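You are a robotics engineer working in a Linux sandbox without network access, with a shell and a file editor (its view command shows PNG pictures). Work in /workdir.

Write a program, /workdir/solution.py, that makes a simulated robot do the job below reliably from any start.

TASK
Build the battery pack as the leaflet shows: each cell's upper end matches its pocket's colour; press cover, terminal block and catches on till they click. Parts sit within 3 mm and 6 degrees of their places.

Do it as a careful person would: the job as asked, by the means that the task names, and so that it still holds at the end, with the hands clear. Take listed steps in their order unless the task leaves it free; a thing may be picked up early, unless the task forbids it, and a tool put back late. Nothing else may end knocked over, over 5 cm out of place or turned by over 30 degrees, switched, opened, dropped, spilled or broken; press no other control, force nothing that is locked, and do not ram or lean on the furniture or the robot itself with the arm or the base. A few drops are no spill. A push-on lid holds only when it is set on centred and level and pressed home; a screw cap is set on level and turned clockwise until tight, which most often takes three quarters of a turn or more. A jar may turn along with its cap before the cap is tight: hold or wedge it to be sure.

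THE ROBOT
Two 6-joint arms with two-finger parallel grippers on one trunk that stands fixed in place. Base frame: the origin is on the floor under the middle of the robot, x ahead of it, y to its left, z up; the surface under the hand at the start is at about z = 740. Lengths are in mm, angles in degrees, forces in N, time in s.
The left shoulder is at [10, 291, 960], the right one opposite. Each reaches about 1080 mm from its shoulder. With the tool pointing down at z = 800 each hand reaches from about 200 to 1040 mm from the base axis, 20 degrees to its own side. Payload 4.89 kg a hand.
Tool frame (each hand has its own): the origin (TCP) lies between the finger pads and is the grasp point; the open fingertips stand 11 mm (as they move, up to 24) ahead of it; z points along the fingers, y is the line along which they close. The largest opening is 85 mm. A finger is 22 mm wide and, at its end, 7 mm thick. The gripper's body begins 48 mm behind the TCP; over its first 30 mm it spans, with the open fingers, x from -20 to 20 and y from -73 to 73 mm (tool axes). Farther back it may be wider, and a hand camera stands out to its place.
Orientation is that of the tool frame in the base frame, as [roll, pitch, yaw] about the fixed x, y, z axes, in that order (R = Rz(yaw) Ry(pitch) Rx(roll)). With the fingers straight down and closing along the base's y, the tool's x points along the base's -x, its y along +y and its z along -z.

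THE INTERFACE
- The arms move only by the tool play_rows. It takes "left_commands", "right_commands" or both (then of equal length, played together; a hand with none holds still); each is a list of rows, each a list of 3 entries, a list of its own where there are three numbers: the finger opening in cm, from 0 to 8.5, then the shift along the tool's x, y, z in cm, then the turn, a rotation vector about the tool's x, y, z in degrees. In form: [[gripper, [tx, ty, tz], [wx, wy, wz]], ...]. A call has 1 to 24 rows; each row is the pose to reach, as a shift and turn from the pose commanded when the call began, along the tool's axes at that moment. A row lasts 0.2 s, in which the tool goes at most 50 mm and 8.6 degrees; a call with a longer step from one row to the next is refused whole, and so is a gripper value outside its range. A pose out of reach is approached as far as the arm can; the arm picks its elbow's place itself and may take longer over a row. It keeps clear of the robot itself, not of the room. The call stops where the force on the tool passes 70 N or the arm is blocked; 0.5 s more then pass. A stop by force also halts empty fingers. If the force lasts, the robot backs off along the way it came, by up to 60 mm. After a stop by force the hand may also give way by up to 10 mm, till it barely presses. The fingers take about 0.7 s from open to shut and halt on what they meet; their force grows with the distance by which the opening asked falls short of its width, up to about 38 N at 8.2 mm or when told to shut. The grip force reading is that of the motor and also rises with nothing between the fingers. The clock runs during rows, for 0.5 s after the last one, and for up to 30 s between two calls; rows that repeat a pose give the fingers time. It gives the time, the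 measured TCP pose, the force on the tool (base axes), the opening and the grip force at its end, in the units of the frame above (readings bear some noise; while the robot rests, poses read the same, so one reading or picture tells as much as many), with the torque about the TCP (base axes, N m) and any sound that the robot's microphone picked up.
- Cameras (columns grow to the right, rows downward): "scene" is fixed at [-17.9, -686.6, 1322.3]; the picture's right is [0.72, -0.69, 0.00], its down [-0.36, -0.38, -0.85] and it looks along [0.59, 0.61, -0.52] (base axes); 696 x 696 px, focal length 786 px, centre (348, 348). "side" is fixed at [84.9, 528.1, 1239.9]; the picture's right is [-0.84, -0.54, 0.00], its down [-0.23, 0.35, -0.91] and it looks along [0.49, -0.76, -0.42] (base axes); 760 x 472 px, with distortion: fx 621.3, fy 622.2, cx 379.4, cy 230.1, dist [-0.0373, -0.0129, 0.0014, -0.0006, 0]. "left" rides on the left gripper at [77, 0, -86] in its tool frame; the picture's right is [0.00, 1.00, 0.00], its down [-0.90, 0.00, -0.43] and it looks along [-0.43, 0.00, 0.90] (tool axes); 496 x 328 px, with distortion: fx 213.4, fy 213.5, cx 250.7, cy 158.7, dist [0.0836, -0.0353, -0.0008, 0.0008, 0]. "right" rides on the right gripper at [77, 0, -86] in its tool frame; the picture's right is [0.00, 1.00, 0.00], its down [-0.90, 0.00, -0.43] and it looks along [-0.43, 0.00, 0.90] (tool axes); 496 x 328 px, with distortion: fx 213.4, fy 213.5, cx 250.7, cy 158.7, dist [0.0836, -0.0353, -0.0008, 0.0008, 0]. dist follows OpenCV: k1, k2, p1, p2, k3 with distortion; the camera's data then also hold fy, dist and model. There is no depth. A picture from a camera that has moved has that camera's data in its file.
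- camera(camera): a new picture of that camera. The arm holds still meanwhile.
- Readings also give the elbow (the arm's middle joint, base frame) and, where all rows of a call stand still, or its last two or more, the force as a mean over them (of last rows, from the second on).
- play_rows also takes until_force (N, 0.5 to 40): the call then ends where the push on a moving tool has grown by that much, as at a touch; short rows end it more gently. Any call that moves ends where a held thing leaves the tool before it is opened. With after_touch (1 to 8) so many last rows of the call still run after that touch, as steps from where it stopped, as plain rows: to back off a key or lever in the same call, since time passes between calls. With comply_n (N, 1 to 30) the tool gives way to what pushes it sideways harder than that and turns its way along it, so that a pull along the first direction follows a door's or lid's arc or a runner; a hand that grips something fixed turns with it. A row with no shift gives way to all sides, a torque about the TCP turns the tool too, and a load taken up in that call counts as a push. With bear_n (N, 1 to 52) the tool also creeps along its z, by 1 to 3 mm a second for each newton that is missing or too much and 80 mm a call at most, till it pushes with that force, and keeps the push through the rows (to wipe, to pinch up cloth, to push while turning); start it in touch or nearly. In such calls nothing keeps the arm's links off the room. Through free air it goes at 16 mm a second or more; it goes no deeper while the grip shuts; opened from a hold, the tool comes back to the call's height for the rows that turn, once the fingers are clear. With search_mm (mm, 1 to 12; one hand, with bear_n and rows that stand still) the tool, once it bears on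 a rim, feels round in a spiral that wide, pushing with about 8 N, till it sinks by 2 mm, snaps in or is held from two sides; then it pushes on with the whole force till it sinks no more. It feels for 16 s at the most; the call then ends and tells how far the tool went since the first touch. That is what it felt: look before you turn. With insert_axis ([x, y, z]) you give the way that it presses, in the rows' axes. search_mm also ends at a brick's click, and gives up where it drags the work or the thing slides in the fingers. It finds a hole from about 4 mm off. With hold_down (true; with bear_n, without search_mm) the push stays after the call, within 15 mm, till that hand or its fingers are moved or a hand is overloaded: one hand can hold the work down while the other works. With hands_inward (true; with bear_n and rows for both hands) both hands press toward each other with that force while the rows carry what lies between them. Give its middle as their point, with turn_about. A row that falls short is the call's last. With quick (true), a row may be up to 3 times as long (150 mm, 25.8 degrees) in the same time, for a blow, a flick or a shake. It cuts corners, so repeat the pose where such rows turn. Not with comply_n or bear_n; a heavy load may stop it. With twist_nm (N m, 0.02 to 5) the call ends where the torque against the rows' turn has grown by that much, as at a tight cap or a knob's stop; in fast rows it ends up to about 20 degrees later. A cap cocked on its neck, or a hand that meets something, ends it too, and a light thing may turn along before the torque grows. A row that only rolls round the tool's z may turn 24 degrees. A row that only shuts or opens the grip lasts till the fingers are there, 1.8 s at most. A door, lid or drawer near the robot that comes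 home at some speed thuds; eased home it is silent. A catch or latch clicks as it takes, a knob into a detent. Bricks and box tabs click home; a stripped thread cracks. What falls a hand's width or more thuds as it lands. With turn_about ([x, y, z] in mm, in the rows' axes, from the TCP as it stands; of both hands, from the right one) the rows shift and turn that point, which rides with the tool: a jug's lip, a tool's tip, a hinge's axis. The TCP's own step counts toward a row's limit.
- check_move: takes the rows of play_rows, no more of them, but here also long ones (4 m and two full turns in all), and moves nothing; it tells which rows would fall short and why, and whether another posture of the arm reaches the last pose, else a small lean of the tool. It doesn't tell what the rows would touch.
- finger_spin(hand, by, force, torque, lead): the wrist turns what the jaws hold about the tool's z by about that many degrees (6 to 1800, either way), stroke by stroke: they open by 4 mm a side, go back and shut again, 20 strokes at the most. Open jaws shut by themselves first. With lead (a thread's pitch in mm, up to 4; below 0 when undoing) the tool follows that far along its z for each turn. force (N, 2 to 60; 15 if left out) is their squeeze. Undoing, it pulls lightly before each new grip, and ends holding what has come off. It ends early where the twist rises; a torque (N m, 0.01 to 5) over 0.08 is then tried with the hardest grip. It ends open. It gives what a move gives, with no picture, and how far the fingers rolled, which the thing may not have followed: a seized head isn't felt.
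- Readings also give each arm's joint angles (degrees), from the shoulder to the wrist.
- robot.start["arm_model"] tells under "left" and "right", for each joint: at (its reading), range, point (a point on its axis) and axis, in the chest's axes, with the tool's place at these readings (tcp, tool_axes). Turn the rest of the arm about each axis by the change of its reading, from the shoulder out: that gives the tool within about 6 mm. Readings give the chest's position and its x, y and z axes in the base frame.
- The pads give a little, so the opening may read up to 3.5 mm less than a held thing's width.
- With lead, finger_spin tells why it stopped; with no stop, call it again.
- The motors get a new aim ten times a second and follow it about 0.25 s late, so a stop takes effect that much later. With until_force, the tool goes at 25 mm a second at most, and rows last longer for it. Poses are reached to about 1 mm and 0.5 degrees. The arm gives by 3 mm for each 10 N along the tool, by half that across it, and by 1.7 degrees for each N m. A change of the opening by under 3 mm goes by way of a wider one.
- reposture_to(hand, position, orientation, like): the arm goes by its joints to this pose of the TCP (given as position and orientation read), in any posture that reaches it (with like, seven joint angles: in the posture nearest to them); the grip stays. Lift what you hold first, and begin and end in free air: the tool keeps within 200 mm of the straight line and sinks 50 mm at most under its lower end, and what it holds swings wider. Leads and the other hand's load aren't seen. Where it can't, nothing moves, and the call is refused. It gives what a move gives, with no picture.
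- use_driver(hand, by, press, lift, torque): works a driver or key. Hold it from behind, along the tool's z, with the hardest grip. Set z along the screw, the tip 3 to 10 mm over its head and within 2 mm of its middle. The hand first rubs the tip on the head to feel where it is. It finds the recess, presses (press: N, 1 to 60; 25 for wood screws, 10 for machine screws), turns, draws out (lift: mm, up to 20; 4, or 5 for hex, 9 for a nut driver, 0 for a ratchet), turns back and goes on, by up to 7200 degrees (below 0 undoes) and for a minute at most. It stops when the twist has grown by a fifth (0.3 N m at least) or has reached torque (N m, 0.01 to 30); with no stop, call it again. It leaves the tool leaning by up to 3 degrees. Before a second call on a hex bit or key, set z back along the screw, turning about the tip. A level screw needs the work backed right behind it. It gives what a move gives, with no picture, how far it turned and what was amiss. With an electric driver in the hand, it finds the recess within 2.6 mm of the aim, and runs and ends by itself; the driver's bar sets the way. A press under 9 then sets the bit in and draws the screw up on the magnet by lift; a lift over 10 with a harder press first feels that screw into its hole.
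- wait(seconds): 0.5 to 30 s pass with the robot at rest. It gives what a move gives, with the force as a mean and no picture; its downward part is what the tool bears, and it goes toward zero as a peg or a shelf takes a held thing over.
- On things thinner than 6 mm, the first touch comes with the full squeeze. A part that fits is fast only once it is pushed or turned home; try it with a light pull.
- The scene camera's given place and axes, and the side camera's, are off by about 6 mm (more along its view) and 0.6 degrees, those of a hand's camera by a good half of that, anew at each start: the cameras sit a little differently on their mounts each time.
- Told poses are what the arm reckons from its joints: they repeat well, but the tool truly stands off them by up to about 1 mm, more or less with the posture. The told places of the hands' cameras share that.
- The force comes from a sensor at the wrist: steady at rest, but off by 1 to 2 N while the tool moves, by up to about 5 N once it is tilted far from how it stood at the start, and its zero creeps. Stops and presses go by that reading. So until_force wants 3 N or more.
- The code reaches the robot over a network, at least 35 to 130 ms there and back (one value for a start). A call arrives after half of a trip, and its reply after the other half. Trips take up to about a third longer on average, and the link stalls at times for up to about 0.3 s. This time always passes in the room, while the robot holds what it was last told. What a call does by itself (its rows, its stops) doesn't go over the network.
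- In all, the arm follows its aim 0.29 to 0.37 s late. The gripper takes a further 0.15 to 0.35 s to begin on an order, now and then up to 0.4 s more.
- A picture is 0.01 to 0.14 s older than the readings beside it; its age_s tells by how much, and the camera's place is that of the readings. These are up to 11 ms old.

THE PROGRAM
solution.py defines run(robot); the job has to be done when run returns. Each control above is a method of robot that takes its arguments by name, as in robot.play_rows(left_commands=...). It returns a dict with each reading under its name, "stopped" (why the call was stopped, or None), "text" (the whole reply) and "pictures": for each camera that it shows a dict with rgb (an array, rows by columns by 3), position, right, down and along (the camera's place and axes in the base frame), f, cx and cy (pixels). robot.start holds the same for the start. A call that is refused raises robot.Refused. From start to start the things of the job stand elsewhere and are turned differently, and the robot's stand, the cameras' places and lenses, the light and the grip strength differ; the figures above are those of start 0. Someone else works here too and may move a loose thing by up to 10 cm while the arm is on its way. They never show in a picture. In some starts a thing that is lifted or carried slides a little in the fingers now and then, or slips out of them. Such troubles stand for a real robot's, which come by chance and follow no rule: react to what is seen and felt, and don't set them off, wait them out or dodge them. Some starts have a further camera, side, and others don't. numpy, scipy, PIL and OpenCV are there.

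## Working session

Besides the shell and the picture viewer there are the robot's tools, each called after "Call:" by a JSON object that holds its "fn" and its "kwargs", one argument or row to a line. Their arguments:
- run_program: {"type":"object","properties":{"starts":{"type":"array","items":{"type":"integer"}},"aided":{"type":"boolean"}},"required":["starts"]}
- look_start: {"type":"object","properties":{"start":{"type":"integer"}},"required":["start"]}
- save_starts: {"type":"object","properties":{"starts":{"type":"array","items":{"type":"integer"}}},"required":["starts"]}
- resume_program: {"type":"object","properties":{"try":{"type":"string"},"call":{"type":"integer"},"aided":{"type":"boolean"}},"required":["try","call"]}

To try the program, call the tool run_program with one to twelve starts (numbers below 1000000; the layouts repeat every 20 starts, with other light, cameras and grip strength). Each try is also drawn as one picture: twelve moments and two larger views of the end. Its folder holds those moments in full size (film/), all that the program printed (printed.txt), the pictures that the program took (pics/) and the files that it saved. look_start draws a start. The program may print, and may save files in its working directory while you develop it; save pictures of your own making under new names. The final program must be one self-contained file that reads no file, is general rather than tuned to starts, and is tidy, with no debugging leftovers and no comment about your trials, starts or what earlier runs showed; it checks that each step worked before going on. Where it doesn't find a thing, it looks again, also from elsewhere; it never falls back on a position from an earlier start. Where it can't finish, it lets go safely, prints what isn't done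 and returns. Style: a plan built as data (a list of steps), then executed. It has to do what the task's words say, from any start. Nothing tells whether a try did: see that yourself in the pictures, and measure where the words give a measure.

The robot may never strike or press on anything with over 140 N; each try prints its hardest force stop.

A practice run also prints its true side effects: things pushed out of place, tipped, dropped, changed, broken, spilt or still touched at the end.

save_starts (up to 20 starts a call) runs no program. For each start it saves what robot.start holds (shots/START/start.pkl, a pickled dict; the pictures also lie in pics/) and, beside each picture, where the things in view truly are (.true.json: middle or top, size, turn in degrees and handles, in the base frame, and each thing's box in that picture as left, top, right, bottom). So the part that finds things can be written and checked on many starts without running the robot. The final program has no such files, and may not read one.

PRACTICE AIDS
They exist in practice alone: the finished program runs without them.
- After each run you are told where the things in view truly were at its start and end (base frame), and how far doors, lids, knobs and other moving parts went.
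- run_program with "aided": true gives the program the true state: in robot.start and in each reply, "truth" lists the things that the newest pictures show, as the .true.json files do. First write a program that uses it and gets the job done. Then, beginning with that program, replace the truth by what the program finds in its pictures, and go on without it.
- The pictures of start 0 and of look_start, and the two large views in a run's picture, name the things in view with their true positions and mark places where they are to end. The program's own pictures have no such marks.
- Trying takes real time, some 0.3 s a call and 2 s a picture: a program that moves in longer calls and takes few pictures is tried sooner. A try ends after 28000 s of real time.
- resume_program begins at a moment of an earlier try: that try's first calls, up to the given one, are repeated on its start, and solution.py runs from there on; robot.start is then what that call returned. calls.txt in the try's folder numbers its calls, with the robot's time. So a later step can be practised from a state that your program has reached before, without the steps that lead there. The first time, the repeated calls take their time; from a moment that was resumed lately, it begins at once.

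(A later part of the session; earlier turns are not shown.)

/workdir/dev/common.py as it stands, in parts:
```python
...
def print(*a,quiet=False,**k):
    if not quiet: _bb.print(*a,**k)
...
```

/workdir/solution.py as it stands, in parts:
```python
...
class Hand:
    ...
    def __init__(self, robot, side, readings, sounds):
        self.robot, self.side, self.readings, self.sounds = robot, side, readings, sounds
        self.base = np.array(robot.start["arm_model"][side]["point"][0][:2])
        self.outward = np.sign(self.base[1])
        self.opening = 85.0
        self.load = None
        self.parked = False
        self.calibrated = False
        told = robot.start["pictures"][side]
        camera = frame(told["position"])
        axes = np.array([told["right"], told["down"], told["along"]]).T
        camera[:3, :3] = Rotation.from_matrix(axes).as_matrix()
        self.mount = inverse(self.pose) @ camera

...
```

Call:
{"fn": "run_program", "kwargs": {
  "starts": [141,142,143,144,145,146,147,148,149,150,151,152]
}}

```text
start 141: the program ran to its end; ended at 748 s after 471 calls; force stops 0; side effects: none; picture: runs/025_start141/film.png
truly, at the start (base frame, mm): battery shell middle [586.0, -108.0, 767.0], turned -81.0 degrees; battery cell middle [631.0, 103.0, 761.0], turned -39.0 degrees; battery cell middle [694.0, -54.0, 761.0], turned 69.0 degrees; battery cell middle [416.0, 32.0, 761.0], turned 140.0 degrees; battery cell middle [362.0, -195.0, 761.0], turned -89.0 degrees; battery cell middle [595.0, 36.0, 761.0], turned 82.0 degrees; battery cell middle [509.0, -66.0, 761.0], turned -93.0 degrees; battery cell middle [647.0, -11.0, 761.0], turned 91.0 degrees; battery cell middle [390.0, -104.0, 761.0], turned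 -47.0 degrees; battery cell middle [525.0, 146.0, 761.0], turned 106.0 degrees; battery cell middle [405.0, -171.0, 761.0], turned -51.0 degrees; link plate middle [437.0, -301.0, 747.0], turned 79.0 degrees; battery cover middle [670.0, -188.0, 777.0], turned 91.0 degrees; terminal block middle [455.0, -200.0, 747.0], turned 153.0 degrees; release catch middle [540.0, -235.0, 749.0], turned -105.0 degrees; release catch middle [552.0, 91.0, 749.0], turned -31.0 degrees
truly, at the end (base frame, mm): battery shell middle [587.0, -109.0, 767.0], turned -81.0 degrees; battery cell middle [575.0, -111.0, 765.0], turned -113.0 degrees; battery cell middle [570.0, -86.0, 765.0], turned 154.0 degrees; battery cell middle [605.0, -134.0, 765.0], turned -136.0 degrees; battery cell middle [583.0, -163.0, 765.0], turned -2.0 degrees; battery cell middle [592.0, -55.0, 765.0], turned 167.0 degrees; battery cell middle [566.0, -60.0, 765.0], turned -160.0 degrees; battery cell middle [609.0, -159.0, 765.0], turned 24.0 degrees; battery cell middle [596.0, -81.0, 765.0], turned -113.0 degrees; battery cell middle [600.0, -107.0, 765.0], turned 25.0 degrees; battery cell middle [579.0, -137.0, 765.0], turned -29.0 degrees; link plate middle [588.0, -110.0, 794.0], turned -81.0 degrees; battery cover middle [587.0, -109.0, 805.0], turned 98.0 degrees; terminal block middle [587.0, -109.0, 842.0], turned 99.0 degrees; release catch middle [594.0, -156.0, 814.0], turned 98.0 degrees; release catch middle [580.0, -63.0, 814.0], turned -81.0 degrees
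The battery pack is built.

start 142: the program ran to its end; ended at 910 s after 525 calls; force stops 0; side effects: none; picture: runs/025_start142/film.png
truly, at the start (base frame, mm): battery shell middle [568.0, 79.0, 767.0], turned 9.0 degrees; battery cell middle [383.0, -93.0, 761.0], turned -10.0 degrees; battery cell middle [585.0, 218.0, 761.0], turned 76.0 degrees; battery cell middle [541.0, 154.0, 761.0], turned 114.0 degrees; battery cell middle [475.0, -29.0, 761.0], turned 117.0 degrees; battery cell middle [486.0, 209.0, 761.0], turned 71.0 degrees; battery cell middle [652.0, -6.0, 761.0], turned -10.0 degrees; battery cell middle [395.0, 57.0, 761.0], turned 91.0 degrees; battery cell middle [419.0, 5.0, 761.0], turned 96.0 degrees; battery cell middle [535.0, 239.0, 761.0], turned 112.0 degrees; battery cell middle [439.0, 124.0, 761.0], turned -2.0 degrees; link plate middle [452.0, -146.0, 747.0], turned -106.0 degrees; battery cover middle [574.0, -159.0, 777.0], turned -123.0 degrees; terminal block middle [560.0, -27.0, 747.0], turned -154.0 degrees; release catch middle [383.0, -184.0, 749.0], turned -155.0 degrees; release catch middle [456.0, -258.0, 749.0], turned -169.0 degrees
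truly, at the end (base frame, mm): battery shell middle [565.0, 78.0, 767.0], turned 9.0 degrees; battery cell middle [538.0, 87.0, 765.0], turned 14.0 degrees; battery cell middle [511.0, 83.0, 765.0], turned 70.0 degrees; battery cell middle [516.0, 57.0, 765.0], turned 139.0 degrees; battery cell middle [590.0, 96.0, 765.0], turned 111.0 degrees; battery cell middle [615.0, 100.0, 765.0], turned 94.0 degrees; battery cell middle [593.0, 70.0, 765.0], turned -120.0 degrees; battery cell middle [541.0, 62.0, 765.0], turned 116.0 degrees; battery cell middle [567.0, 65.0, 765.0], turned 113.0 degrees; battery cell middle [563.0, 91.0, 765.0], turned 120.0 degrees; battery cell middle [619.0, 74.0, 765.0], turned -17.0 degrees; link plate middle [566.0, 79.0, 794.0], turned -172.0 degrees; battery cover middle [565.0, 78.0, 805.0], turned -172.0 degrees; terminal block middle [565.0, 78.0, 842.0], turned -171.0 degrees; release catch middle [519.0, 72.0, 814.0], turned -172.0 degrees; release catch middle [612.0, 85.0, 814.0], turned -171.0 degrees
cell 5: the cell, blue end up slipped out of the fingers
The battery pack is built.

start 143: the program ran to its end; ended at 1166 s after 617 calls; force stops 0; side effects: none; picture: runs/025_start143/film.png
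truly, at the start (base frame, mm): battery shell middle [381.0, -78.0, 767.0], turned -112.0 degrees; battery cell middle [362.0, 40.0, 761.0], turned -75.0 degrees; battery cell middle [607.0, 217.0, 761.0], turned 99.0 degrees; battery cell middle [428.0, 195.0, 761.0], turned -44.0 degrees; battery cell middle [418.0, 103.0, 761.0], turned 43.0 degrees; battery cell middle [538.0, 230.0, 761.0], turned 98.0 degrees; battery cell middle [297.0, 222.0, 761.0], turned -84.0 degrees; battery cell middle [347.0, 158.0, 761.0], turned 103.0 degrees; battery cell middle [383.0, 210.0, 761.0], turned -99.0 degrees; battery cell middle [444.0, 148.0, 761.0], turned 88.0 degrees; battery cell middle [560.0, 123.0, 761.0], turned 165.0 degrees; link plate middle [571.0, 3.0, 747.0], turned -106.0 degrees; battery cover middle [523.0, -162.0, 777.0], turned -47.0 degrees; terminal block middle [256.0, 19.0, 747.0], turned 26.0 degrees; release catch middle [489.0, 69.0, 749.0], turned -114.0 degrees; release catch middle [314.0, -184.0, 749.0], turned -7.0 degrees
truly, at the end (base frame, mm): battery shell middle [381.0, -79.0, 767.0], turned -112.0 degrees; battery cell middle [383.0, -108.0, 765.0], turned -22.0 degrees; battery cell middle [413.0, -35.0, 765.0], turned 153.0 degrees; battery cell middle [349.0, -123.0, 765.0], turned 11.0 degrees; battery cell middle [388.0, -26.0, 765.0], turned 123.0 degrees; battery cell middle [393.0, -83.0, 765.0], turned 166.0 degrees; battery cell middle [369.0, -74.0, 765.0], turned -7.0 degrees; battery cell middle [374.0, -133.0, 765.0], turned -175.0 degrees; battery cell middle [359.0, -99.0, 765.0], turned -143.0 degrees; battery cell middle [378.0, -50.0, 765.0], turned 129.0 degrees; battery cell middle [402.0, -59.0,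 765.0], turned -109.0 degrees; link plate middle [381.0, -78.0, 794.0], turned -112.0 degrees; battery cover middle [381.0, -79.0, 805.0], turned -112.0 degrees; terminal block middle [381.0, -79.0, 842.0], turned 68.0 degrees; release catch middle [398.0, -35.0, 814.0], turned -111.0 degrees; release catch middle [363.0, -122.0, 814.0], turned -112.0 degrees
cell 5: the cell, blue end up slipped out of the fingers
cell 9: the cell, blue end up slipped out of the fingers
cell 9: the cell, blue end up slipped out of the fingers
The battery pack is built.

start 144: the program ran to its end; ended at 762 s after 467 calls; force stops 0; side effects: none; picture: runs/025_start144/film.png
truly, at the start (base frame, mm): battery shell middle [507.0, -93.0, 767.0], turned -158.0 degrees; battery cell middle [430.0, 126.0, 761.0], turned -31.0 degrees; battery cell middle [617.0, 63.0, 761.0], turned 67.0 degrees; battery cell middle [346.0, 29.0, 761.0], turned -72.0 degrees; battery cell middle [444.0, -231.0, 761.0], turned 156.0 degrees; battery cell middle [538.0, -7.0, 761.0], turned 120.0 degrees; battery cell middle [639.0, -96.0, 761.0], turned 34.0 degrees; battery cell middle [398.0, 13.0, 761.0], turned 83.0 degrees; battery cell middle [404.0, -278.0, 761.0], turned -180.0 degrees; battery cell middle [485.0, -3.0, 761.0], turned 124.0 degrees; battery cell middle [655.0, -13.0, 761.0], turned 157.0 degrees; link plate middle [384.0, -390.0, 747.0], turned 157.0 degrees; battery cover middle [523.0, -248.0, 777.0], turned -92.0 degrees; terminal block middle [374.0, -89.0, 747.0], turned -86.0 degrees; release catch middle [620.0, -177.0, 749.0], turned 56.0 degrees; release catch middle [705.0, -338.0, 749.0], turned 156.0 degrees
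truly, at the end (base frame, mm): battery shell middle [508.0, -95.0, 767.0], turned -158.0 degrees; battery cell middle [489.0, -117.0, 765.0], turned -25.0 degrees; battery cell middle [463.0, -126.0, 765.0], turned 103.0 degrees; battery cell middle [537.0, -98.0, 765.0], turned -36.0 degrees; battery cell middle [503.0, -83.0, 765.0], turned 175.0 degrees; battery cell middle [513.0, -107.0, 765.0], turned 141.0 degrees; battery cell middle [478.0, -92.0, 765.0], turned 94.0 degrees; battery cell middle [527.0, -73.0, 765.0], turned 82.0 degrees; battery cell middle [454.0, -101.0, 765.0], turned -173.0 degrees; battery cell middle [561.0, -88.0, 765.0], turned 131.0 degrees; battery cell middle [551.0, -63.0, 765.0], turned -167.0 degrees; link plate middle [509.0, -94.0, 794.0], turned -159.0 degrees; battery cover middle [508.0, -95.0, 805.0], turned -158.0 degrees; terminal block middle [508.0, -95.0, 842.0], turned -159.0 degrees; release catch middle [464.0, -112.0, 814.0], turned 22.0 degrees; release catch middle [551.0, -77.0, 814.0], turned 22.0 degrees
The battery pack is built.

start 145: the program ran to its end; ended at 949 s after 560 calls; force stops 0; side effects: none; picture: runs/025_start145/film.png
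truly, at the start (base frame, mm): battery shell middle [341.0, 79.0, 767.0], turned -162.0 degrees; battery cell middle [608.0, 86.0, 761.0], turned -128.0 degrees; battery cell middle [528.0, 31.0, 761.0], turned 101.0 degrees; battery cell middle [432.0, -106.0, 761.0], turned -50.0 degrees; battery cell middle [264.0, 166.0, 761.0], turned 137.0 degrees; battery cell middle [552.0, 136.0, 761.0], turned 115.0 degrees; battery cell middle [483.0, 12.0, 761.0], turned 95.0 degrees; battery cell middle [463.0, 60.0, 761.0], turned 56.0 degrees; battery cell middle [363.0, -64.0, 761.0], turned 143.0 degrees; battery cell middle [357.0, 169.0, 761.0], turned 127.0 degrees; battery cell middle [452.0, 130.0, 761.0], turned 146.0 degrees; link plate middle [332.0, -289.0, 747.0], turned -160.0 degrees; battery cover middle [577.0, -175.0, 777.0], turned -152.0 degrees; terminal block middle [331.0, -114.0, 747.0], turned 105.0 degrees; release catch middle [452.0, -199.0, 749.0], turned -128.0 degrees; release catch middle [593.0, 23.0, 749.0], turned -165.0 degrees
truly, at the end (base frame, mm): battery shell middle [340.0, 80.0, 767.0], turned -162.0 degrees; battery cell middle [311.0, 84.0, 765.0], turned -21.0 degrees; battery cell middle [394.0, 84.0, 765.0], turned 104.0 degrees; battery cell middle [335.0, 93.0, 765.0], turned -38.0 degrees; battery cell middle [320.0, 60.0, 765.0], turned 141.0 degrees; battery cell middle [361.0, 100.0, 765.0], turned 127.0 degrees; battery cell middle [369.0, 76.0, 765.0], turned 133.0 degrees; battery cell middle [344.0, 67.0, 765.0], turned 74.0 degrees; battery cell middle [286.0, 77.0, 765.0], turned 151.0 degrees; battery cell middle [295.0, 52.0, 765.0], turned 160.0 degrees; battery cell middle [386.0, 108.0, 765.0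], turned 180.0 degrees; link plate middle [341.0, 81.0, 794.0], turned -162.0 degrees; battery cover middle [340.0, 80.0, 805.0], turned -163.0 degrees; terminal block middle [340.0, 80.0, 842.0], turned 17.0 degrees; release catch middle [385.0, 94.0, 814.0], turned -162.0 degrees; release catch middle [295.0, 66.0, 814.0], turned -162.0 degrees
first catch: the catch slipped out of the fingers
The battery pack is built.

start 146: the program ran to its end; ended at 765 s after 487 calls; force stops 0; side effects: none; picture: runs/025_start146/film.png
truly, at the start (base frame, mm): battery shell middle [627.0, 71.0, 767.0], turned 15.0 degrees; battery cell middle [495.0, 169.0, 761.0], turned -103.0 degrees; battery cell middle [619.0, 246.0, 761.0], turned 99.0 degrees; battery cell middle [692.0, 197.0, 761.0], turned 14.0 degrees; battery cell middle [608.0, -15.0, 761.0], turned 41.0 degrees; battery cell middle [608.0, 153.0, 761.0], turned 119.0 degrees; battery cell middle [522.0, 96.0, 761.0], turned 109.0 degrees; battery cell middle [556.0, 180.0, 761.0], turned 66.0 degrees; battery cell middle [506.0, 304.0, 761.0], turned -63.0 degrees; battery cell middle [570.0, 252.0, 761.0], turned 82.0 degrees; battery cell middle [401.0, 16.0, 761.0], turned -37.0 degrees; link plate middle [606.0, -176.0, 747.0], turned 89.0 degrees; battery cover middle [427.0, -78.0, 777.0], turned -178.0 degrees; terminal block middle [711.0, -16.0, 747.0], turned 63.0 degrees; release catch middle [505.0, -219.0, 749.0], turned -21.0 degrees; release catch middle [682.0, -135.0, 749.0], turned 49.0 degrees
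truly, at the end (base frame, mm): battery shell middle [628.0, 72.0, 767.0], turned 16.0 degrees; battery cell middle [656.0, 67.0, 765.0], turned -87.0 degrees; battery cell middle [624.0, 84.0, 765.0], turned 115.0 degrees; battery cell middle [649.0, 92.0, 765.0], turned 13.0 degrees; battery cell middle [631.0, 60.0, 765.0], turned 53.0 degrees; battery cell middle [574.0, 71.0, 765.0], turned 120.0 degrees; battery cell middle [598.0, 78.0, 765.0], turned 139.0 degrees; battery cell middle [675.0, 100.0, 765.0], turned 97.0 degrees; battery cell middle [682.0, 74.0, 765.0], turned -58.0 degrees; battery cell middle [606.0, 53.0, 765.0], turned 78.0 degrees; battery cell middle [581.0, 45.0, 765.0], turned -2.0 degrees; link plate middle [627.0, 73.0, 794.0], turned 16.0 degrees; battery cover middle [628.0, 72.0, 805.0], turned -165.0 degrees; terminal block middle [628.0, 72.0, 842.0], turned 16.0 degrees; release catch middle [673.0, 85.0, 814.0], turned 15.0 degrees; release catch middle [582.0, 60.0, 814.0], turned 16.0 degrees
The battery pack is built.

start 147: the program ran to its end; ended at 871 s after 512 calls; force stops 0; side effects: none; picture: runs/025_start147/film.png
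truly, at the start (base frame, mm): battery shell middle [443.0, -37.0, 767.0], turned 177.0 degrees; battery cell middle [586.0, 65.0, 761.0], turned 14.0 degrees; battery cell middle [663.0, 72.0, 761.0], turned 71.0 degrees; battery cell middle [372.0, 94.0, 761.0], turned -104.0 degrees; battery cell middle [585.0, 12.0, 761.0], turned -59.0 degrees; battery cell middle [580.0, 179.0, 761.0], turned 79.0 degrees; battery cell middle [688.0, -32.0, 761.0], turned 6.0 degrees; battery cell middle [532.0, 37.0, 761.0], turned 111.0 degrees; battery cell middle [330.0, 7.0, 761.0], turned 152.0 degrees; battery cell middle [499.0, 256.0, 761.0], turned 116.0 degrees; battery cell middle [423.0, 183.0, 761.0], turned 164.0 degrees; link plate middle [361.0, -203.0, 747.0], turned -119.0 degrees; battery cover middle [568.0, -191.0, 777.0], turned -81.0 degrees; terminal block middle [678.0, -245.0, 747.0], turned -92.0 degrees; release catch middle [620.0, -29.0, 749.0], turned -95.0 degrees; release catch middle [661.0, -194.0, 749.0], turned 115.0 degrees
truly, at the end (base frame, mm): battery shell middle [442.0, -38.0, 767.0], turned 178.0 degrees; battery cell middle [416.0, -50.0, 765.0], turned -3.0 degrees; battery cell middle [389.0, -50.0, 765.0], turned 84.0 degrees; battery cell middle [467.0, -53.0, 765.0], turned -91.0 degrees; battery cell middle [495.0, -27.0, 765.0], turned -42.0 degrees; battery cell middle [441.0, -52.0, 765.0], turned 77.0 degrees; battery cell middle [416.0, -24.0, 765.0], turned 68.0 degrees; battery cell middle [494.0, -54.0, 765.0], turned 93.0 degrees; battery cell middle [442.0, -26.0, 765.0], turned 140.0 degrees; battery cell middle [468.0, -27.0, 765.0], turned 103.0 degrees; battery cell middle [390.0, -23.0, 765.0], turned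 155.0 degrees; link plate middle [442.0, -38.0, 794.0], turned 178.0 degrees; battery cover middle [442.0, -38.0, 805.0], turned -2.0 degrees; terminal block middle [442.0, -38.0, 842.0], turned -3.0 degrees; release catch middle [395.0, -36.0, 814.0], turned -3.0 degrees; release catch middle [489.0, -40.0, 814.0], turned 177.0 degrees
cell 1: the fingers missed the cell, blue end up
The battery pack is built.

start 148: the program ran to its end; ended at 884 s after 509 calls; force stops 0; side effects: none; picture: runs/025_start148/film.png
truly, at the start (base frame, mm): battery shell middle [753.0, -42.0, 767.0], turned -99.0 degrees; battery cell middle [695.0, 93.0, 761.0], turned -170.0 degrees; battery cell middle [861.0, 187.0, 761.0], turned 57.0 degrees; battery cell middle [877.0, 17.0, 761.0], turned 60.0 degrees; battery cell middle [647.0, -3.0, 761.0], turned -46.0 degrees; battery cell middle [739.0, 149.0, 761.0], turned 57.0 degrees; battery cell middle [567.0, 59.0, 761.0], turned 170.0 degrees; battery cell middle [771.0, 101.0, 761.0], turned 74.0 degrees; battery cell middle [836.0, 66.0, 761.0], turned -100.0 degrees; battery cell middle [649.0, 116.0, 761.0], turned 92.0 degrees; battery cell middle [926.0, -11.0, 761.0], turned -90.0 degrees; link plate middle [885.0, -268.0, 747.0], turned 42.0 degrees; battery cover middle [865.0, -112.0, 777.0], turned -103.0 degrees; terminal block middle [637.0, -291.0, 747.0], turned -147.0 degrees; release catch middle [602.0, -107.0, 749.0], turned 161.0 degrees; release catch middle [592.0, -157.0, 749.0], turned -70.0 degrees
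truly, at the end (base frame, mm): battery shell middle [755.0, -40.0, 767.0], turned -99.0 degrees; battery cell middle [750.0, 14.0, 765.0], turned 108.0 degrees; battery cell middle [746.0, -12.0, 765.0], turned 122.0 degrees; battery cell middle [738.0, -64.0, 765.0], turned -121.0 degrees; battery cell middle [764.0, -69.0, 765.0], turned 21.0 degrees; battery cell middle [768.0, -43.0, 765.0], turned 138.0 degrees; battery cell middle [772.0, -16.0, 765.0], turned 86.0 degrees; battery cell middle [760.0, -94.0, 765.0], turned -9.0 degrees; battery cell middle [742.0, -39.0, 765.0], turned -21.0 degrees; battery cell middle [776.0, 9.0, 765.0], turned 158.0 degrees; battery cell middle [734.0, -90.0, 765.0], turned -32.0 degrees; link plate middle [756.0, -40.0, 794.0], turned 81.0 degrees; battery cover middle [755.0, -40.0, 805.0], turned -98.0 degrees; terminal block middle [755.0, -40.0, 842.0], turned -98.0 degrees; release catch middle [748.0, -87.0, 814.0], turned -98.0 degrees; release catch middle [762.0, 6.0, 814.0], turned -98.0 degrees
cell 6: the cell, red end up is not where it was seen
The battery pack is built.

start 149: the program ran to its end; ended at 1106 s after 591 calls; force stops 0; side effects: none; picture: runs/025_start149/film.png
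truly, at the start (base frame, mm): battery shell middle [504.0, -54.0, 767.0], turned 2.0 degrees; battery cell middle [395.0, -5.0, 761.0], turned -131.0 degrees; battery cell middle [595.0, 56.0, 761.0], turned 93.0 degrees; battery cell middle [626.0, -88.0, 761.0], turned -126.0 degrees; battery cell middle [690.0, 199.0, 761.0], turned 115.0 degrees; battery cell middle [542.0, 121.0, 761.0], turned 82.0 degrees; battery cell middle [613.0, -26.0, 761.0], turned 131.0 degrees; battery cell middle [476.0, 40.0, 761.0], turned 69.0 degrees; battery cell middle [381.0, 102.0, 761.0], turned -173.0 degrees; battery cell middle [421.0, 68.0, 761.0], turned 96.0 degrees; battery cell middle [422.0, 146.0, 761.0], turned 21.0 degrees; link plate middle [393.0, -245.0, 747.0], turned -72.0 degrees; battery cover middle [658.0, -317.0, 777.0], turned 78.0 degrees; terminal block middle [577.0, -233.0, 747.0], turned -140.0 degrees; release catch middle [564.0, -312.0, 749.0], turned -34.0 degrees; release catch middle [494.0, -154.0, 749.0], turned 43.0 degrees
truly, at the end (base frame, mm): battery shell middle [502.0, -54.0, 767.0], turned 2.0 degrees; battery cell middle [475.0, -42.0, 765.0], turned -114.0 degrees; battery cell middle [476.0, -68.0, 765.0], turned 84.0 degrees; battery cell middle [529.0, -66.0, 765.0], turned -43.0 degrees; battery cell middle [451.0, -69.0, 765.0], turned 134.0 degrees; battery cell middle [450.0, -43.0, 765.0], turned 69.0 degrees; battery cell middle [502.0, -68.0, 765.0], turned 100.0 degrees; battery cell middle [502.0, -41.0, 765.0], turned 70.0 degrees; battery cell middle [527.0, -40.0, 765.0], turned 175.0 degrees; battery cell middle [553.0, -39.0, 765.0], turned 114.0 degrees; battery cell middle [555.0, -65.0, 765.0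], turned 68.0 degrees; link plate middle [502.0, -54.0, 794.0], turned 2.0 degrees; battery cover middle [502.0, -54.0, 805.0], turned 2.0 degrees; terminal block middle [502.0, -54.0, 842.0], turned -178.0 degrees; release catch middle [455.0, -56.0, 814.0], turned 3.0 degrees; release catch middle [549.0, -52.0, 814.0], turned 2.0 degrees
cell 4: the cell, red end up slipped out of the fingers
cell 6: the cell, red end up slipped out of the fingers
cell 10: the cell, red end up slipped out of the fingers
The battery pack is built.

start 150: the program ran to its end; ended at 763 s after 464 calls; force stops 0; side effects: none; picture: runs/025_start150/film.png
truly, at the start (base frame, mm): battery shell middle [530.0, -93.0, 767.0], turned 165.0 degrees; battery cell middle [708.0, 21.0, 761.0], turned 126.0 degrees; battery cell middle [602.0, -10.0, 761.0], turned 111.0 degrees; battery cell middle [426.0, -79.0, 761.0], turned -3.0 degrees; battery cell middle [657.0, 147.0, 761.0], turned 105.0 degrees; battery cell middle [677.0, -40.0, 761.0], turned 118.0 degrees; battery cell middle [504.0, 145.0, 761.0], turned -179.0 degrees; battery cell middle [643.0, -104.0, 761.0], turned 89.0 degrees; battery cell middle [603.0, 131.0, 761.0], turned -138.0 degrees; battery cell middle [483.0, 0.0, 761.0], turned 112.0 degrees; battery cell middle [711.0, -147.0, 761.0], turned 171.0 degrees; link plate middle [439.0, -223.0, 747.0], turned -89.0 degrees; battery cover middle [541.0, -292.0, 777.0], turned 62.0 degrees; terminal block middle [497.0, 79.0, 747.0], turned -99.0 degrees; release catch middle [661.0, -283.0, 749.0], turned -52.0 degrees; release catch middle [717.0, -353.0, 749.0], turned -177.0 degrees
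truly, at the end (base frame, mm): battery shell middle [529.0, -93.0, 767.0], turned 165.0 degrees; battery cell middle [507.0, -74.0, 765.0], turned 34.0 degrees; battery cell middle [526.0, -106.0, 765.0], turned 96.0 degrees; battery cell middle [551.0, -114.0, 765.0], turned -3.0 degrees; battery cell middle [482.0, -67.0, 765.0], turned -21.0 degrees; battery cell middle [475.0, -93.0, 765.0], turned 119.0 degrees; battery cell middle [500.0, -99.0, 765.0], turned 151.0 degrees; battery cell middle [558.0, -88.0, 765.0], turned 59.0 degrees; battery cell middle [583.0, -95.0, 765.0], turned 146.0 degrees; battery cell middle [576.0, -120.0, 765.0], turned 82.0 degrees; battery cell middle [532.0, -80.0, 765.0], turned 151.0 degrees; link plate middle [529.0, -93.0, 794.0], turned -15.0 degrees; battery cover middle [529.0, -93.0, 805.0], turned 165.0 degrees; terminal block middle [529.0, -93.0, 842.0], turned -15.0 degrees; release catch middle [575.0, -105.0, 814.0], turned -14.0 degrees; release catch middle [484.0, -82.0, 814.0], turned 165.0 degrees
The battery pack is built.

start 151: the program ran to its end; ended at 1037 s after 579 calls; force stops 0; side effects: none; picture: runs/025_start151/film.png
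truly, at the start (base frame, mm): battery shell middle [293.0, -89.0, 767.0], turned -52.0 degrees; battery cell middle [373.0, 273.0, 761.0], turned -132.0 degrees; battery cell middle [487.0, 185.0, 761.0], turned 67.0 degrees; battery cell middle [259.0, 97.0, 761.0], turned 91.0 degrees; battery cell middle [308.0, 133.0, 761.0], turned -5.0 degrees; battery cell middle [616.0, 199.0, 761.0], turned 92.0 degrees; battery cell middle [326.0, 300.0, 761.0], turned -136.0 degrees; battery cell middle [441.0, 194.0, 761.0], turned 71.0 degrees; battery cell middle [575.0, 180.0, 761.0], turned -5.0 degrees; battery cell middle [446.0, 327.0, 761.0], turned 67.0 degrees; battery cell middle [412.0, 88.0, 761.0], turned -59.0 degrees; link plate middle [428.0, -56.0, 747.0], turned -81.0 degrees; battery cover middle [554.0, -13.0, 777.0], turned 56.0 degrees; terminal block middle [368.0, 140.0, 747.0], turned -110.0 degrees; release catch middle [422.0, 148.0, 749.0], turned -66.0 degrees; release catch middle [576.0, -187.0, 749.0], turned -165.0 degrees
truly, at the end (base frame, mm): battery shell middle [313.0, 2.0, 767.0], turned -47.0 degrees; battery cell middle [320.0, -26.0, 765.0], turned -86.0 degrees; battery cell middle [322.0, 11.0, 765.0], turned 21.0 degrees; battery cell middle [303.0, -7.0, 765.0], turned 44.0 degrees; battery cell middle [304.0, 30.0, 765.0], turned -36.0 degrees; battery cell middle [358.0, -28.0, 765.0], turned 61.0 degrees; battery cell middle [339.0, -45.0, 765.0], turned 162.0 degrees; battery cell middle [286.0, 49.0, 765.0], turned 9.0 degrees; battery cell middle [267.0, 31.0, 765.0], turned -46.0 degrees; battery cell middle [285.0, 13.0, 765.0], turned 6.0 degrees; battery cell middle [340.0, -8.0, 765.0], turned -118.0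 degrees; link plate middle [312.0, 3.0, 794.0], turned -46.0 degrees; battery cover middle [313.0, 2.0, 805.0], turned 134.0 degrees; terminal block middle [313.0, 2.0, 842.0], turned -47.0 degrees; release catch middle [345.0, -32.0, 814.0], turned -46.0 degrees; release catch middle [280.0, 36.0, 814.0], turned 135.0 degrees
cell 1: the shell is no longer where it was seen
cover: the cover slipped out of the fingers
cover: the cover slipped out of the fingers
The battery pack is built.

start 152: the program ran to its end; ended at 816 s after 504 calls; force stops 0; side effects: none; picture: runs/025_start152/film.png
truly, at the start (base frame, mm): battery shell middle [522.0, -67.0, 767.0], turned -174.0 degrees; battery cell middle [519.0, 48.0, 761.0], turned -57.0 degrees; battery cell middle [657.0, 135.0, 761.0], turned 74.0 degrees; battery cell middle [426.0, 60.0, 761.0], turned 93.0 degrees; battery cell middle [612.0, 237.0, 761.0], turned 135.0 degrees; battery cell middle [707.0, 83.0, 761.0], turned 67.0 degrees; battery cell middle [555.0, 152.0, 761.0], turned -117.0 degrees; battery cell middle [537.0, 100.0, 761.0], turned 129.0 degrees; battery cell middle [629.0, 52.0, 761.0], turned -145.0 degrees; battery cell middle [438.0, 154.0, 761.0], turned 127.0 degrees; battery cell middle [641.0, -56.0, 761.0], turned 30.0 degrees; link plate middle [440.0, -181.0, 747.0], turned 150.0 degrees; battery cover middle [578.0, -194.0, 777.0], turned -80.0 degrees; terminal block middle [673.0, -142.0, 747.0], turned -15.0 degrees; release catch middle [494.0, -274.0, 749.0], turned 144.0 degrees; release catch middle [450.0, -287.0, 749.0], turned 85.0 degrees
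truly, at the end (base frame, mm): battery shell middle [517.0, -68.0, 767.0], turned -174.0 degrees; battery cell middle [544.0, -79.0, 765.0], turned -36.0 degrees; battery cell middle [518.0, -82.0, 765.0], turned 81.0 degrees; battery cell middle [493.0, -84.0, 765.0], turned 84.0 degrees; battery cell middle [463.0, -61.0, 765.0], turned 81.0 degrees; battery cell middle [542.0, -52.0, 765.0], turned 58.0 degrees; battery cell middle [515.0, -55.0, 765.0], turned -93.0 degrees; battery cell middle [570.0, -76.0, 765.0], turned 121.0 degrees; battery cell middle [490.0, -58.0, 765.0], turned -82.0 degrees; battery cell middle [466.0, -87.0, 765.0], turned 147.0 degrees; battery cell middle [567.0, -49.0, 765.0], turned 59.0 degrees; link plate middle [517.0, -68.0, 794.0], turned -174.0 degrees; battery cover middle [517.0, -68.0, 805.0], turned -175.0 degrees; terminal block middle [517.0, -68.0, 842.0], turned 6.0 degrees; release catch middle [564.0, -63.0, 814.0], turned -175.0 degrees; release catch middle [470.0, -72.0, 814.0], turned 5.0 degrees
cell 4: the fingers missed the cell, red end up
The battery pack is built.
```

```bash
cd /workdir; cat > dev/measure25.py <<'E'
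import numpy as np,glob,json,cv2
T={141:"587 -109 -81|575 -111 570 -86 605 -134 583 -163 592 -55 566 -60 609 -159 596 -81 600 -107 579 -137|588 -110 -81 587 -109 98 587 -109 99 594 -156 98 580 -63 -81",
142:"565 78 9|538 87 511 83 516 57 590 96 615 100 593 70 541 62 567 65 563 91 619 74|566 79 -172 565 78 -172 565 78 -171 519 72 -172 612 85 -171",
143:"381 -79 -112|383 -108 413 -35 349 -123 388 -26 393 -83 369 -74 374 -133 359 -99 378 -50 402 -59|381 -78 -112 381 -79 -112 381 -79 68 398 -35 -111 363 -122 -112",
144:"508 -95 -158|489 -117 463 -126 537 -98 503 -83 513 -107 478 -92 527 -73 454 -101 561 -88 551 -63|509 -94 -159 508 -95 -158 508 -95 -159 464 -112 22 551 -77 22",
145:"340 80 -162|311 84 394 84 335 93 320 60 361 100 369 76 344 67 286 77 295 52 386 108|341 81 -162 340 80 -163 340 80 17 385 94 -162 295 66 -162",
146:"628 72 16|656 67 624 84 649 92 631 60 574 71 598 78 675 100 682 74 606 53 581 45|627 73 16 628 72 -165 628 72 16 673 85 15 582 60 16",
147:"442 -38 178|416 -50 389 -50 467 -53 495 -27 441 -52 416 -24 494 -54 442 -26 468 -27 390 -23|442 -38 178 442 -38 -2 442 -38 -3 395 -36 -3 489 -40 177",
148:"755 -40 -99|750 14 746 -12 738 -64 764 -69 768 -43 772 -16 760 -94 742 -39 776 9 734 -90|756 -40 81 755 -40 -98 755 -40 -98 748 -87 -98 762 6 -98",
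149:"502 -54 2|475 -42 476 -68 529 -66 451 -69 450 -43 502 -68 502 -41 527 -40 553 -39 555 -65|502 -54 2 502 -54 2 502 -54 -178 455 -56 3 549 -52 2",
150:"529 -93 165|507 -74 526 -106 551 -114 482 -67 475 -93 500 -99 558 -88 583 -95 576 -120 532 -80|529 -93 -15 529 -93 165 529 -93 -15 575 -105 -14 484 -82 165",
151:"313 2 -47|320 -26 322 11 303 -7 304 30 358 -28 339 -45 286 49 267 31 285 13 340 -8|312 3 -46 313 2 134 313 2 -47 345 -32 -46 280 36 135",
152:"517 -68 -174|544 -79 518 -82 493 -84 463 -61 542 -52 515 -55 570 -76 490 -58 466 -87 567 -49|517 -68 -174 517 -68 -175 517 -68 6 564 -63 -175 470 -72 5"}
PK=np.array([(26.2*c,13.1*r) for r in(1,-1) for c in range(-2,3)]);ims=[]
for n,t in T.items():
    s,c,o=[np.array(x.split(),float) for x in t.split('|')];a=np.radians(s[2]);R=np.array([[np.cos(a),-np.sin(a)],[np.sin(a),np.cos(a)]])
    D=np.linalg.norm(((c.reshape(-1,2)-s[:2])@R)[:,None]-PK,axis=2);o=o.reshape(-1,3);l=(o[:,:2]-s[:2])@R;l[3:,0]=abs(l[3:,0])-47
    print(n,'pockets',len(set(D.argmin(1))),'cells',D.min(1).max().round(1),'others',np.linalg.norm(l,axis=1).max().round(1),'deg',abs((o[:,2]-s[2]+90)%180-90).max())
    u,v=np.meshgrid(np.arange(-95,95,.5),np.arange(-60,60,.5));P=np.c_[np.c_[u.ravel(),-v.ravel()]@R.T+s[:2],0*u.ravel()+781];best=(-1,None)
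    for f in glob.glob(f'runs/025_start{n}/pics/*t.json'):
        j=json.load(open(f))
        if np.linalg.norm(j['position'][:2]-s[:2])>200 or j['position'][2]>1050: continue
        L=(P-j['position'])@np.array([j['right'],j['down'],j['along']]).T;x=L[:,:2]/L[:,2:];r2=(x**2).sum(1,keepdims=True);px=x*(1+j['dist'][0]*r2+j['dist'][1]*r2**2)*j['f']+(j['cx'],j['cy'])
        im=cv2.remap(cv2.imread(f[:-4]+'png'),px.reshape(*u.shape,2).astype(np.float32),None,cv2.INTER_CUBIC);b,g,r=cv2.split(im.astype(float));m=(r>1.7*g+15)|(b>1.4*r+15)
        k=sum(min(.35,m[np.hypot(u-p[0],-v-p[1])<12].mean()) for p in PK)
        if k>best[0]: best=(k,im)
    cv2.putText(best[1],str(n),(5,20),0,.7,(0,255,255),2);ims.append(best[1])
cv2.imwrite('dev/polarity25.png',np.vstack([np.hstack(ims[i:i+4]) for i in(0,4,8)]))
E=[cv2.resize(cv2.imread(sorted(glob.glob(f'runs/025_start{n}/film/*.png'))[-1]),(400,400),interpolation=cv2.INTER_AREA) for n in T]
cv2.imwrite('dev/ends25.png',np.vstack([np.hstack(E[i:i+4]) for i in(0,4,8)]))
E
python3 dev/measure25.py; cmp solution.py runs/025_start152/solution.py && echo same
```

```text
141 pockets 10 cells 1.5 others 1.4 deg 1.0
142 pockets 10 cells 1.5 others 1.4 deg 1.0
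143 pockets 10 cells 1.1 others 1.0 deg 1.0
144 pockets 10 cells 1.6 others 1.4 deg 1.0
145 pockets 10 cells 1.1 others 1.4 deg 1.0
146 pockets 10 cells 1.4 others 1.4 deg 1.0
147 pockets 10 cells 1.3 others 0.4 deg 1.0
148 pockets 10 cells 1.1 others 1.0 deg 1.0
149 pockets 10 cells 1.0 others 0.4 deg 1.0
150 pockets 10 cells 1.6 others 1.2 deg 1.0
151 pockets 10 cells 1.3 others 1.4 deg 2.0
152 pockets 10 cells 1.0 others 0.9 deg 1.0
same
```

View /workdir/dev/polarity25.png

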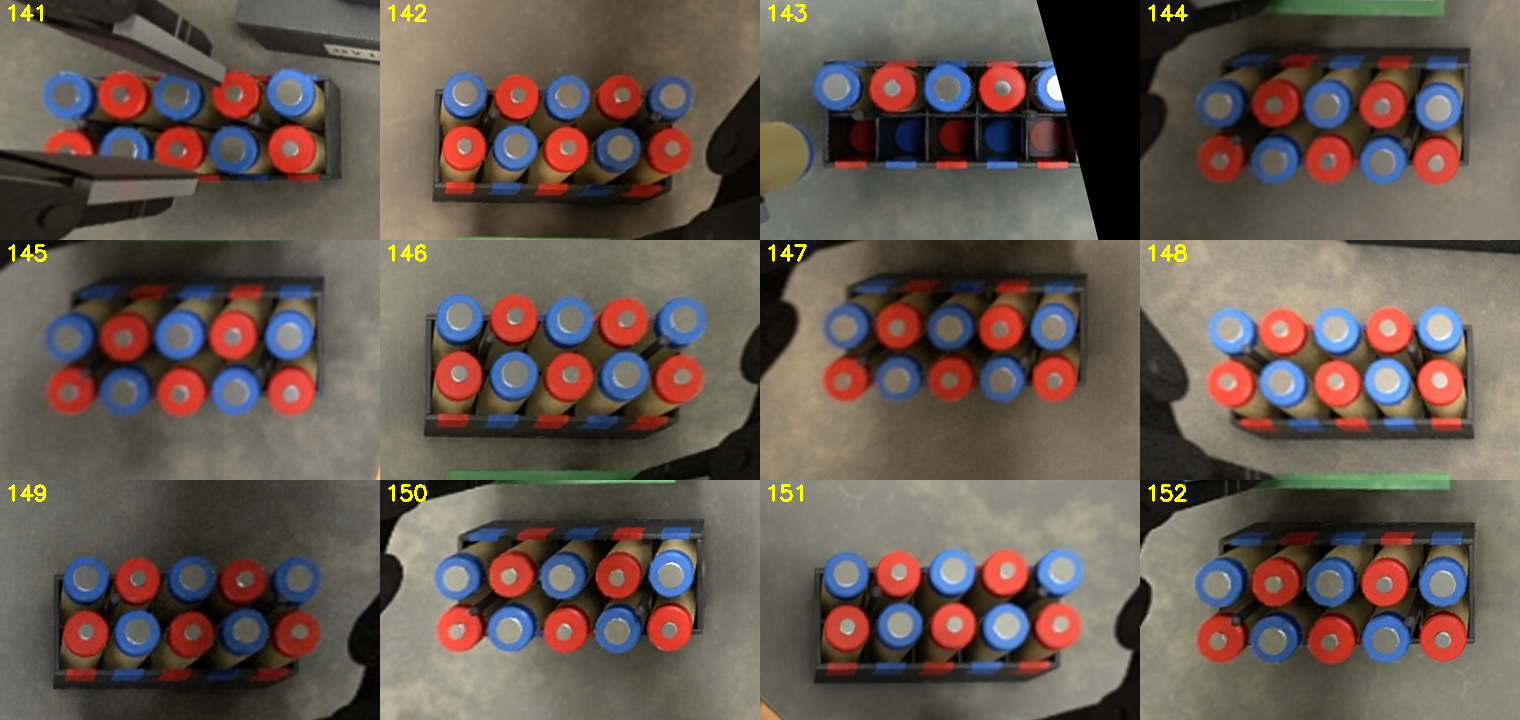

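View /workdir/dev/ends25.png

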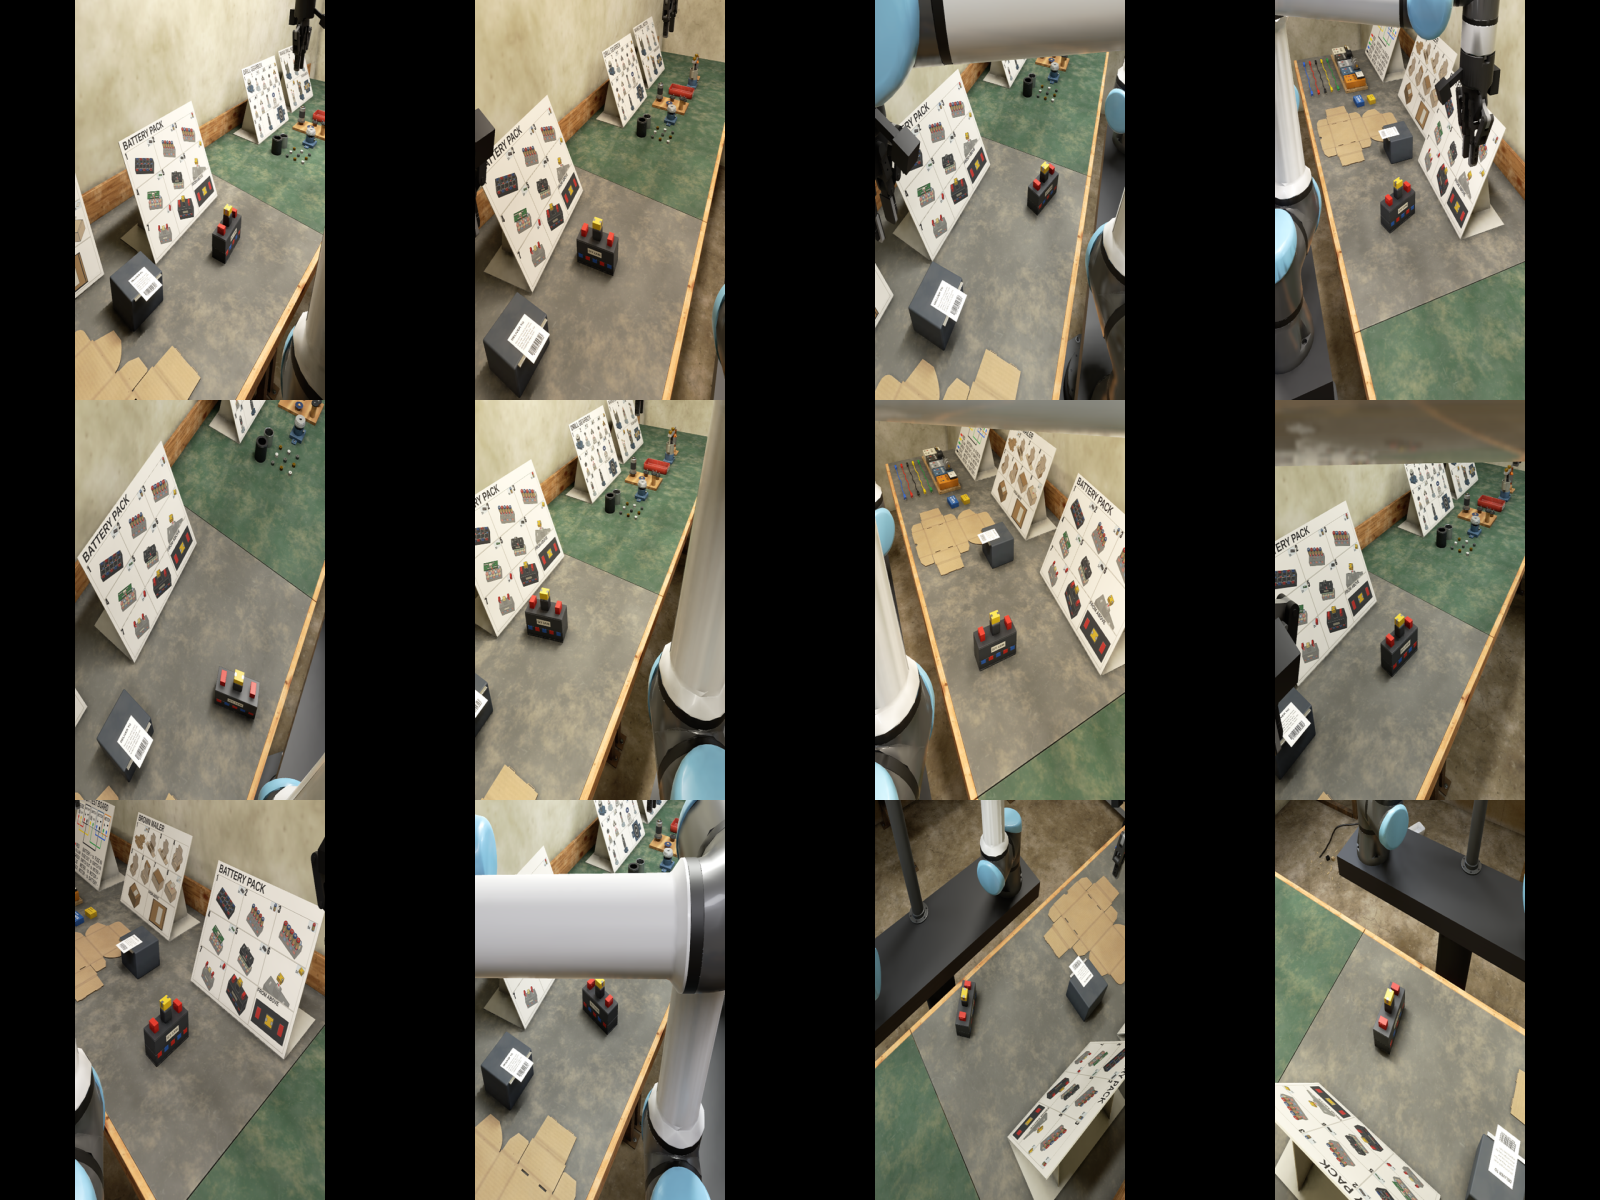

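```bash
cd /workdir; python3 - <<'E'
import glob,json,cv2,numpy as np
F=sorted(glob.glob('runs/025_start143/pics/*t.json'),key=lambda f:int(f.split('/')[-1].split('_')[0]))
F=[f for f in F if np.linalg.norm(np.array(json.load(open(f))['position'][:2])-(381,-79))<200 and json.load(open(f))['position'][2]<1050 and json.load(open(f))['position'][2]>935][-14:-8]
I=[cv2.imread(f[:-4]+'png') for f in F]
cv2.imwrite('dev/row143.png',np.vstack([np.hstack(I[:3]),np.hstack(I[3:])]))
E
```

```text
(no output)
```

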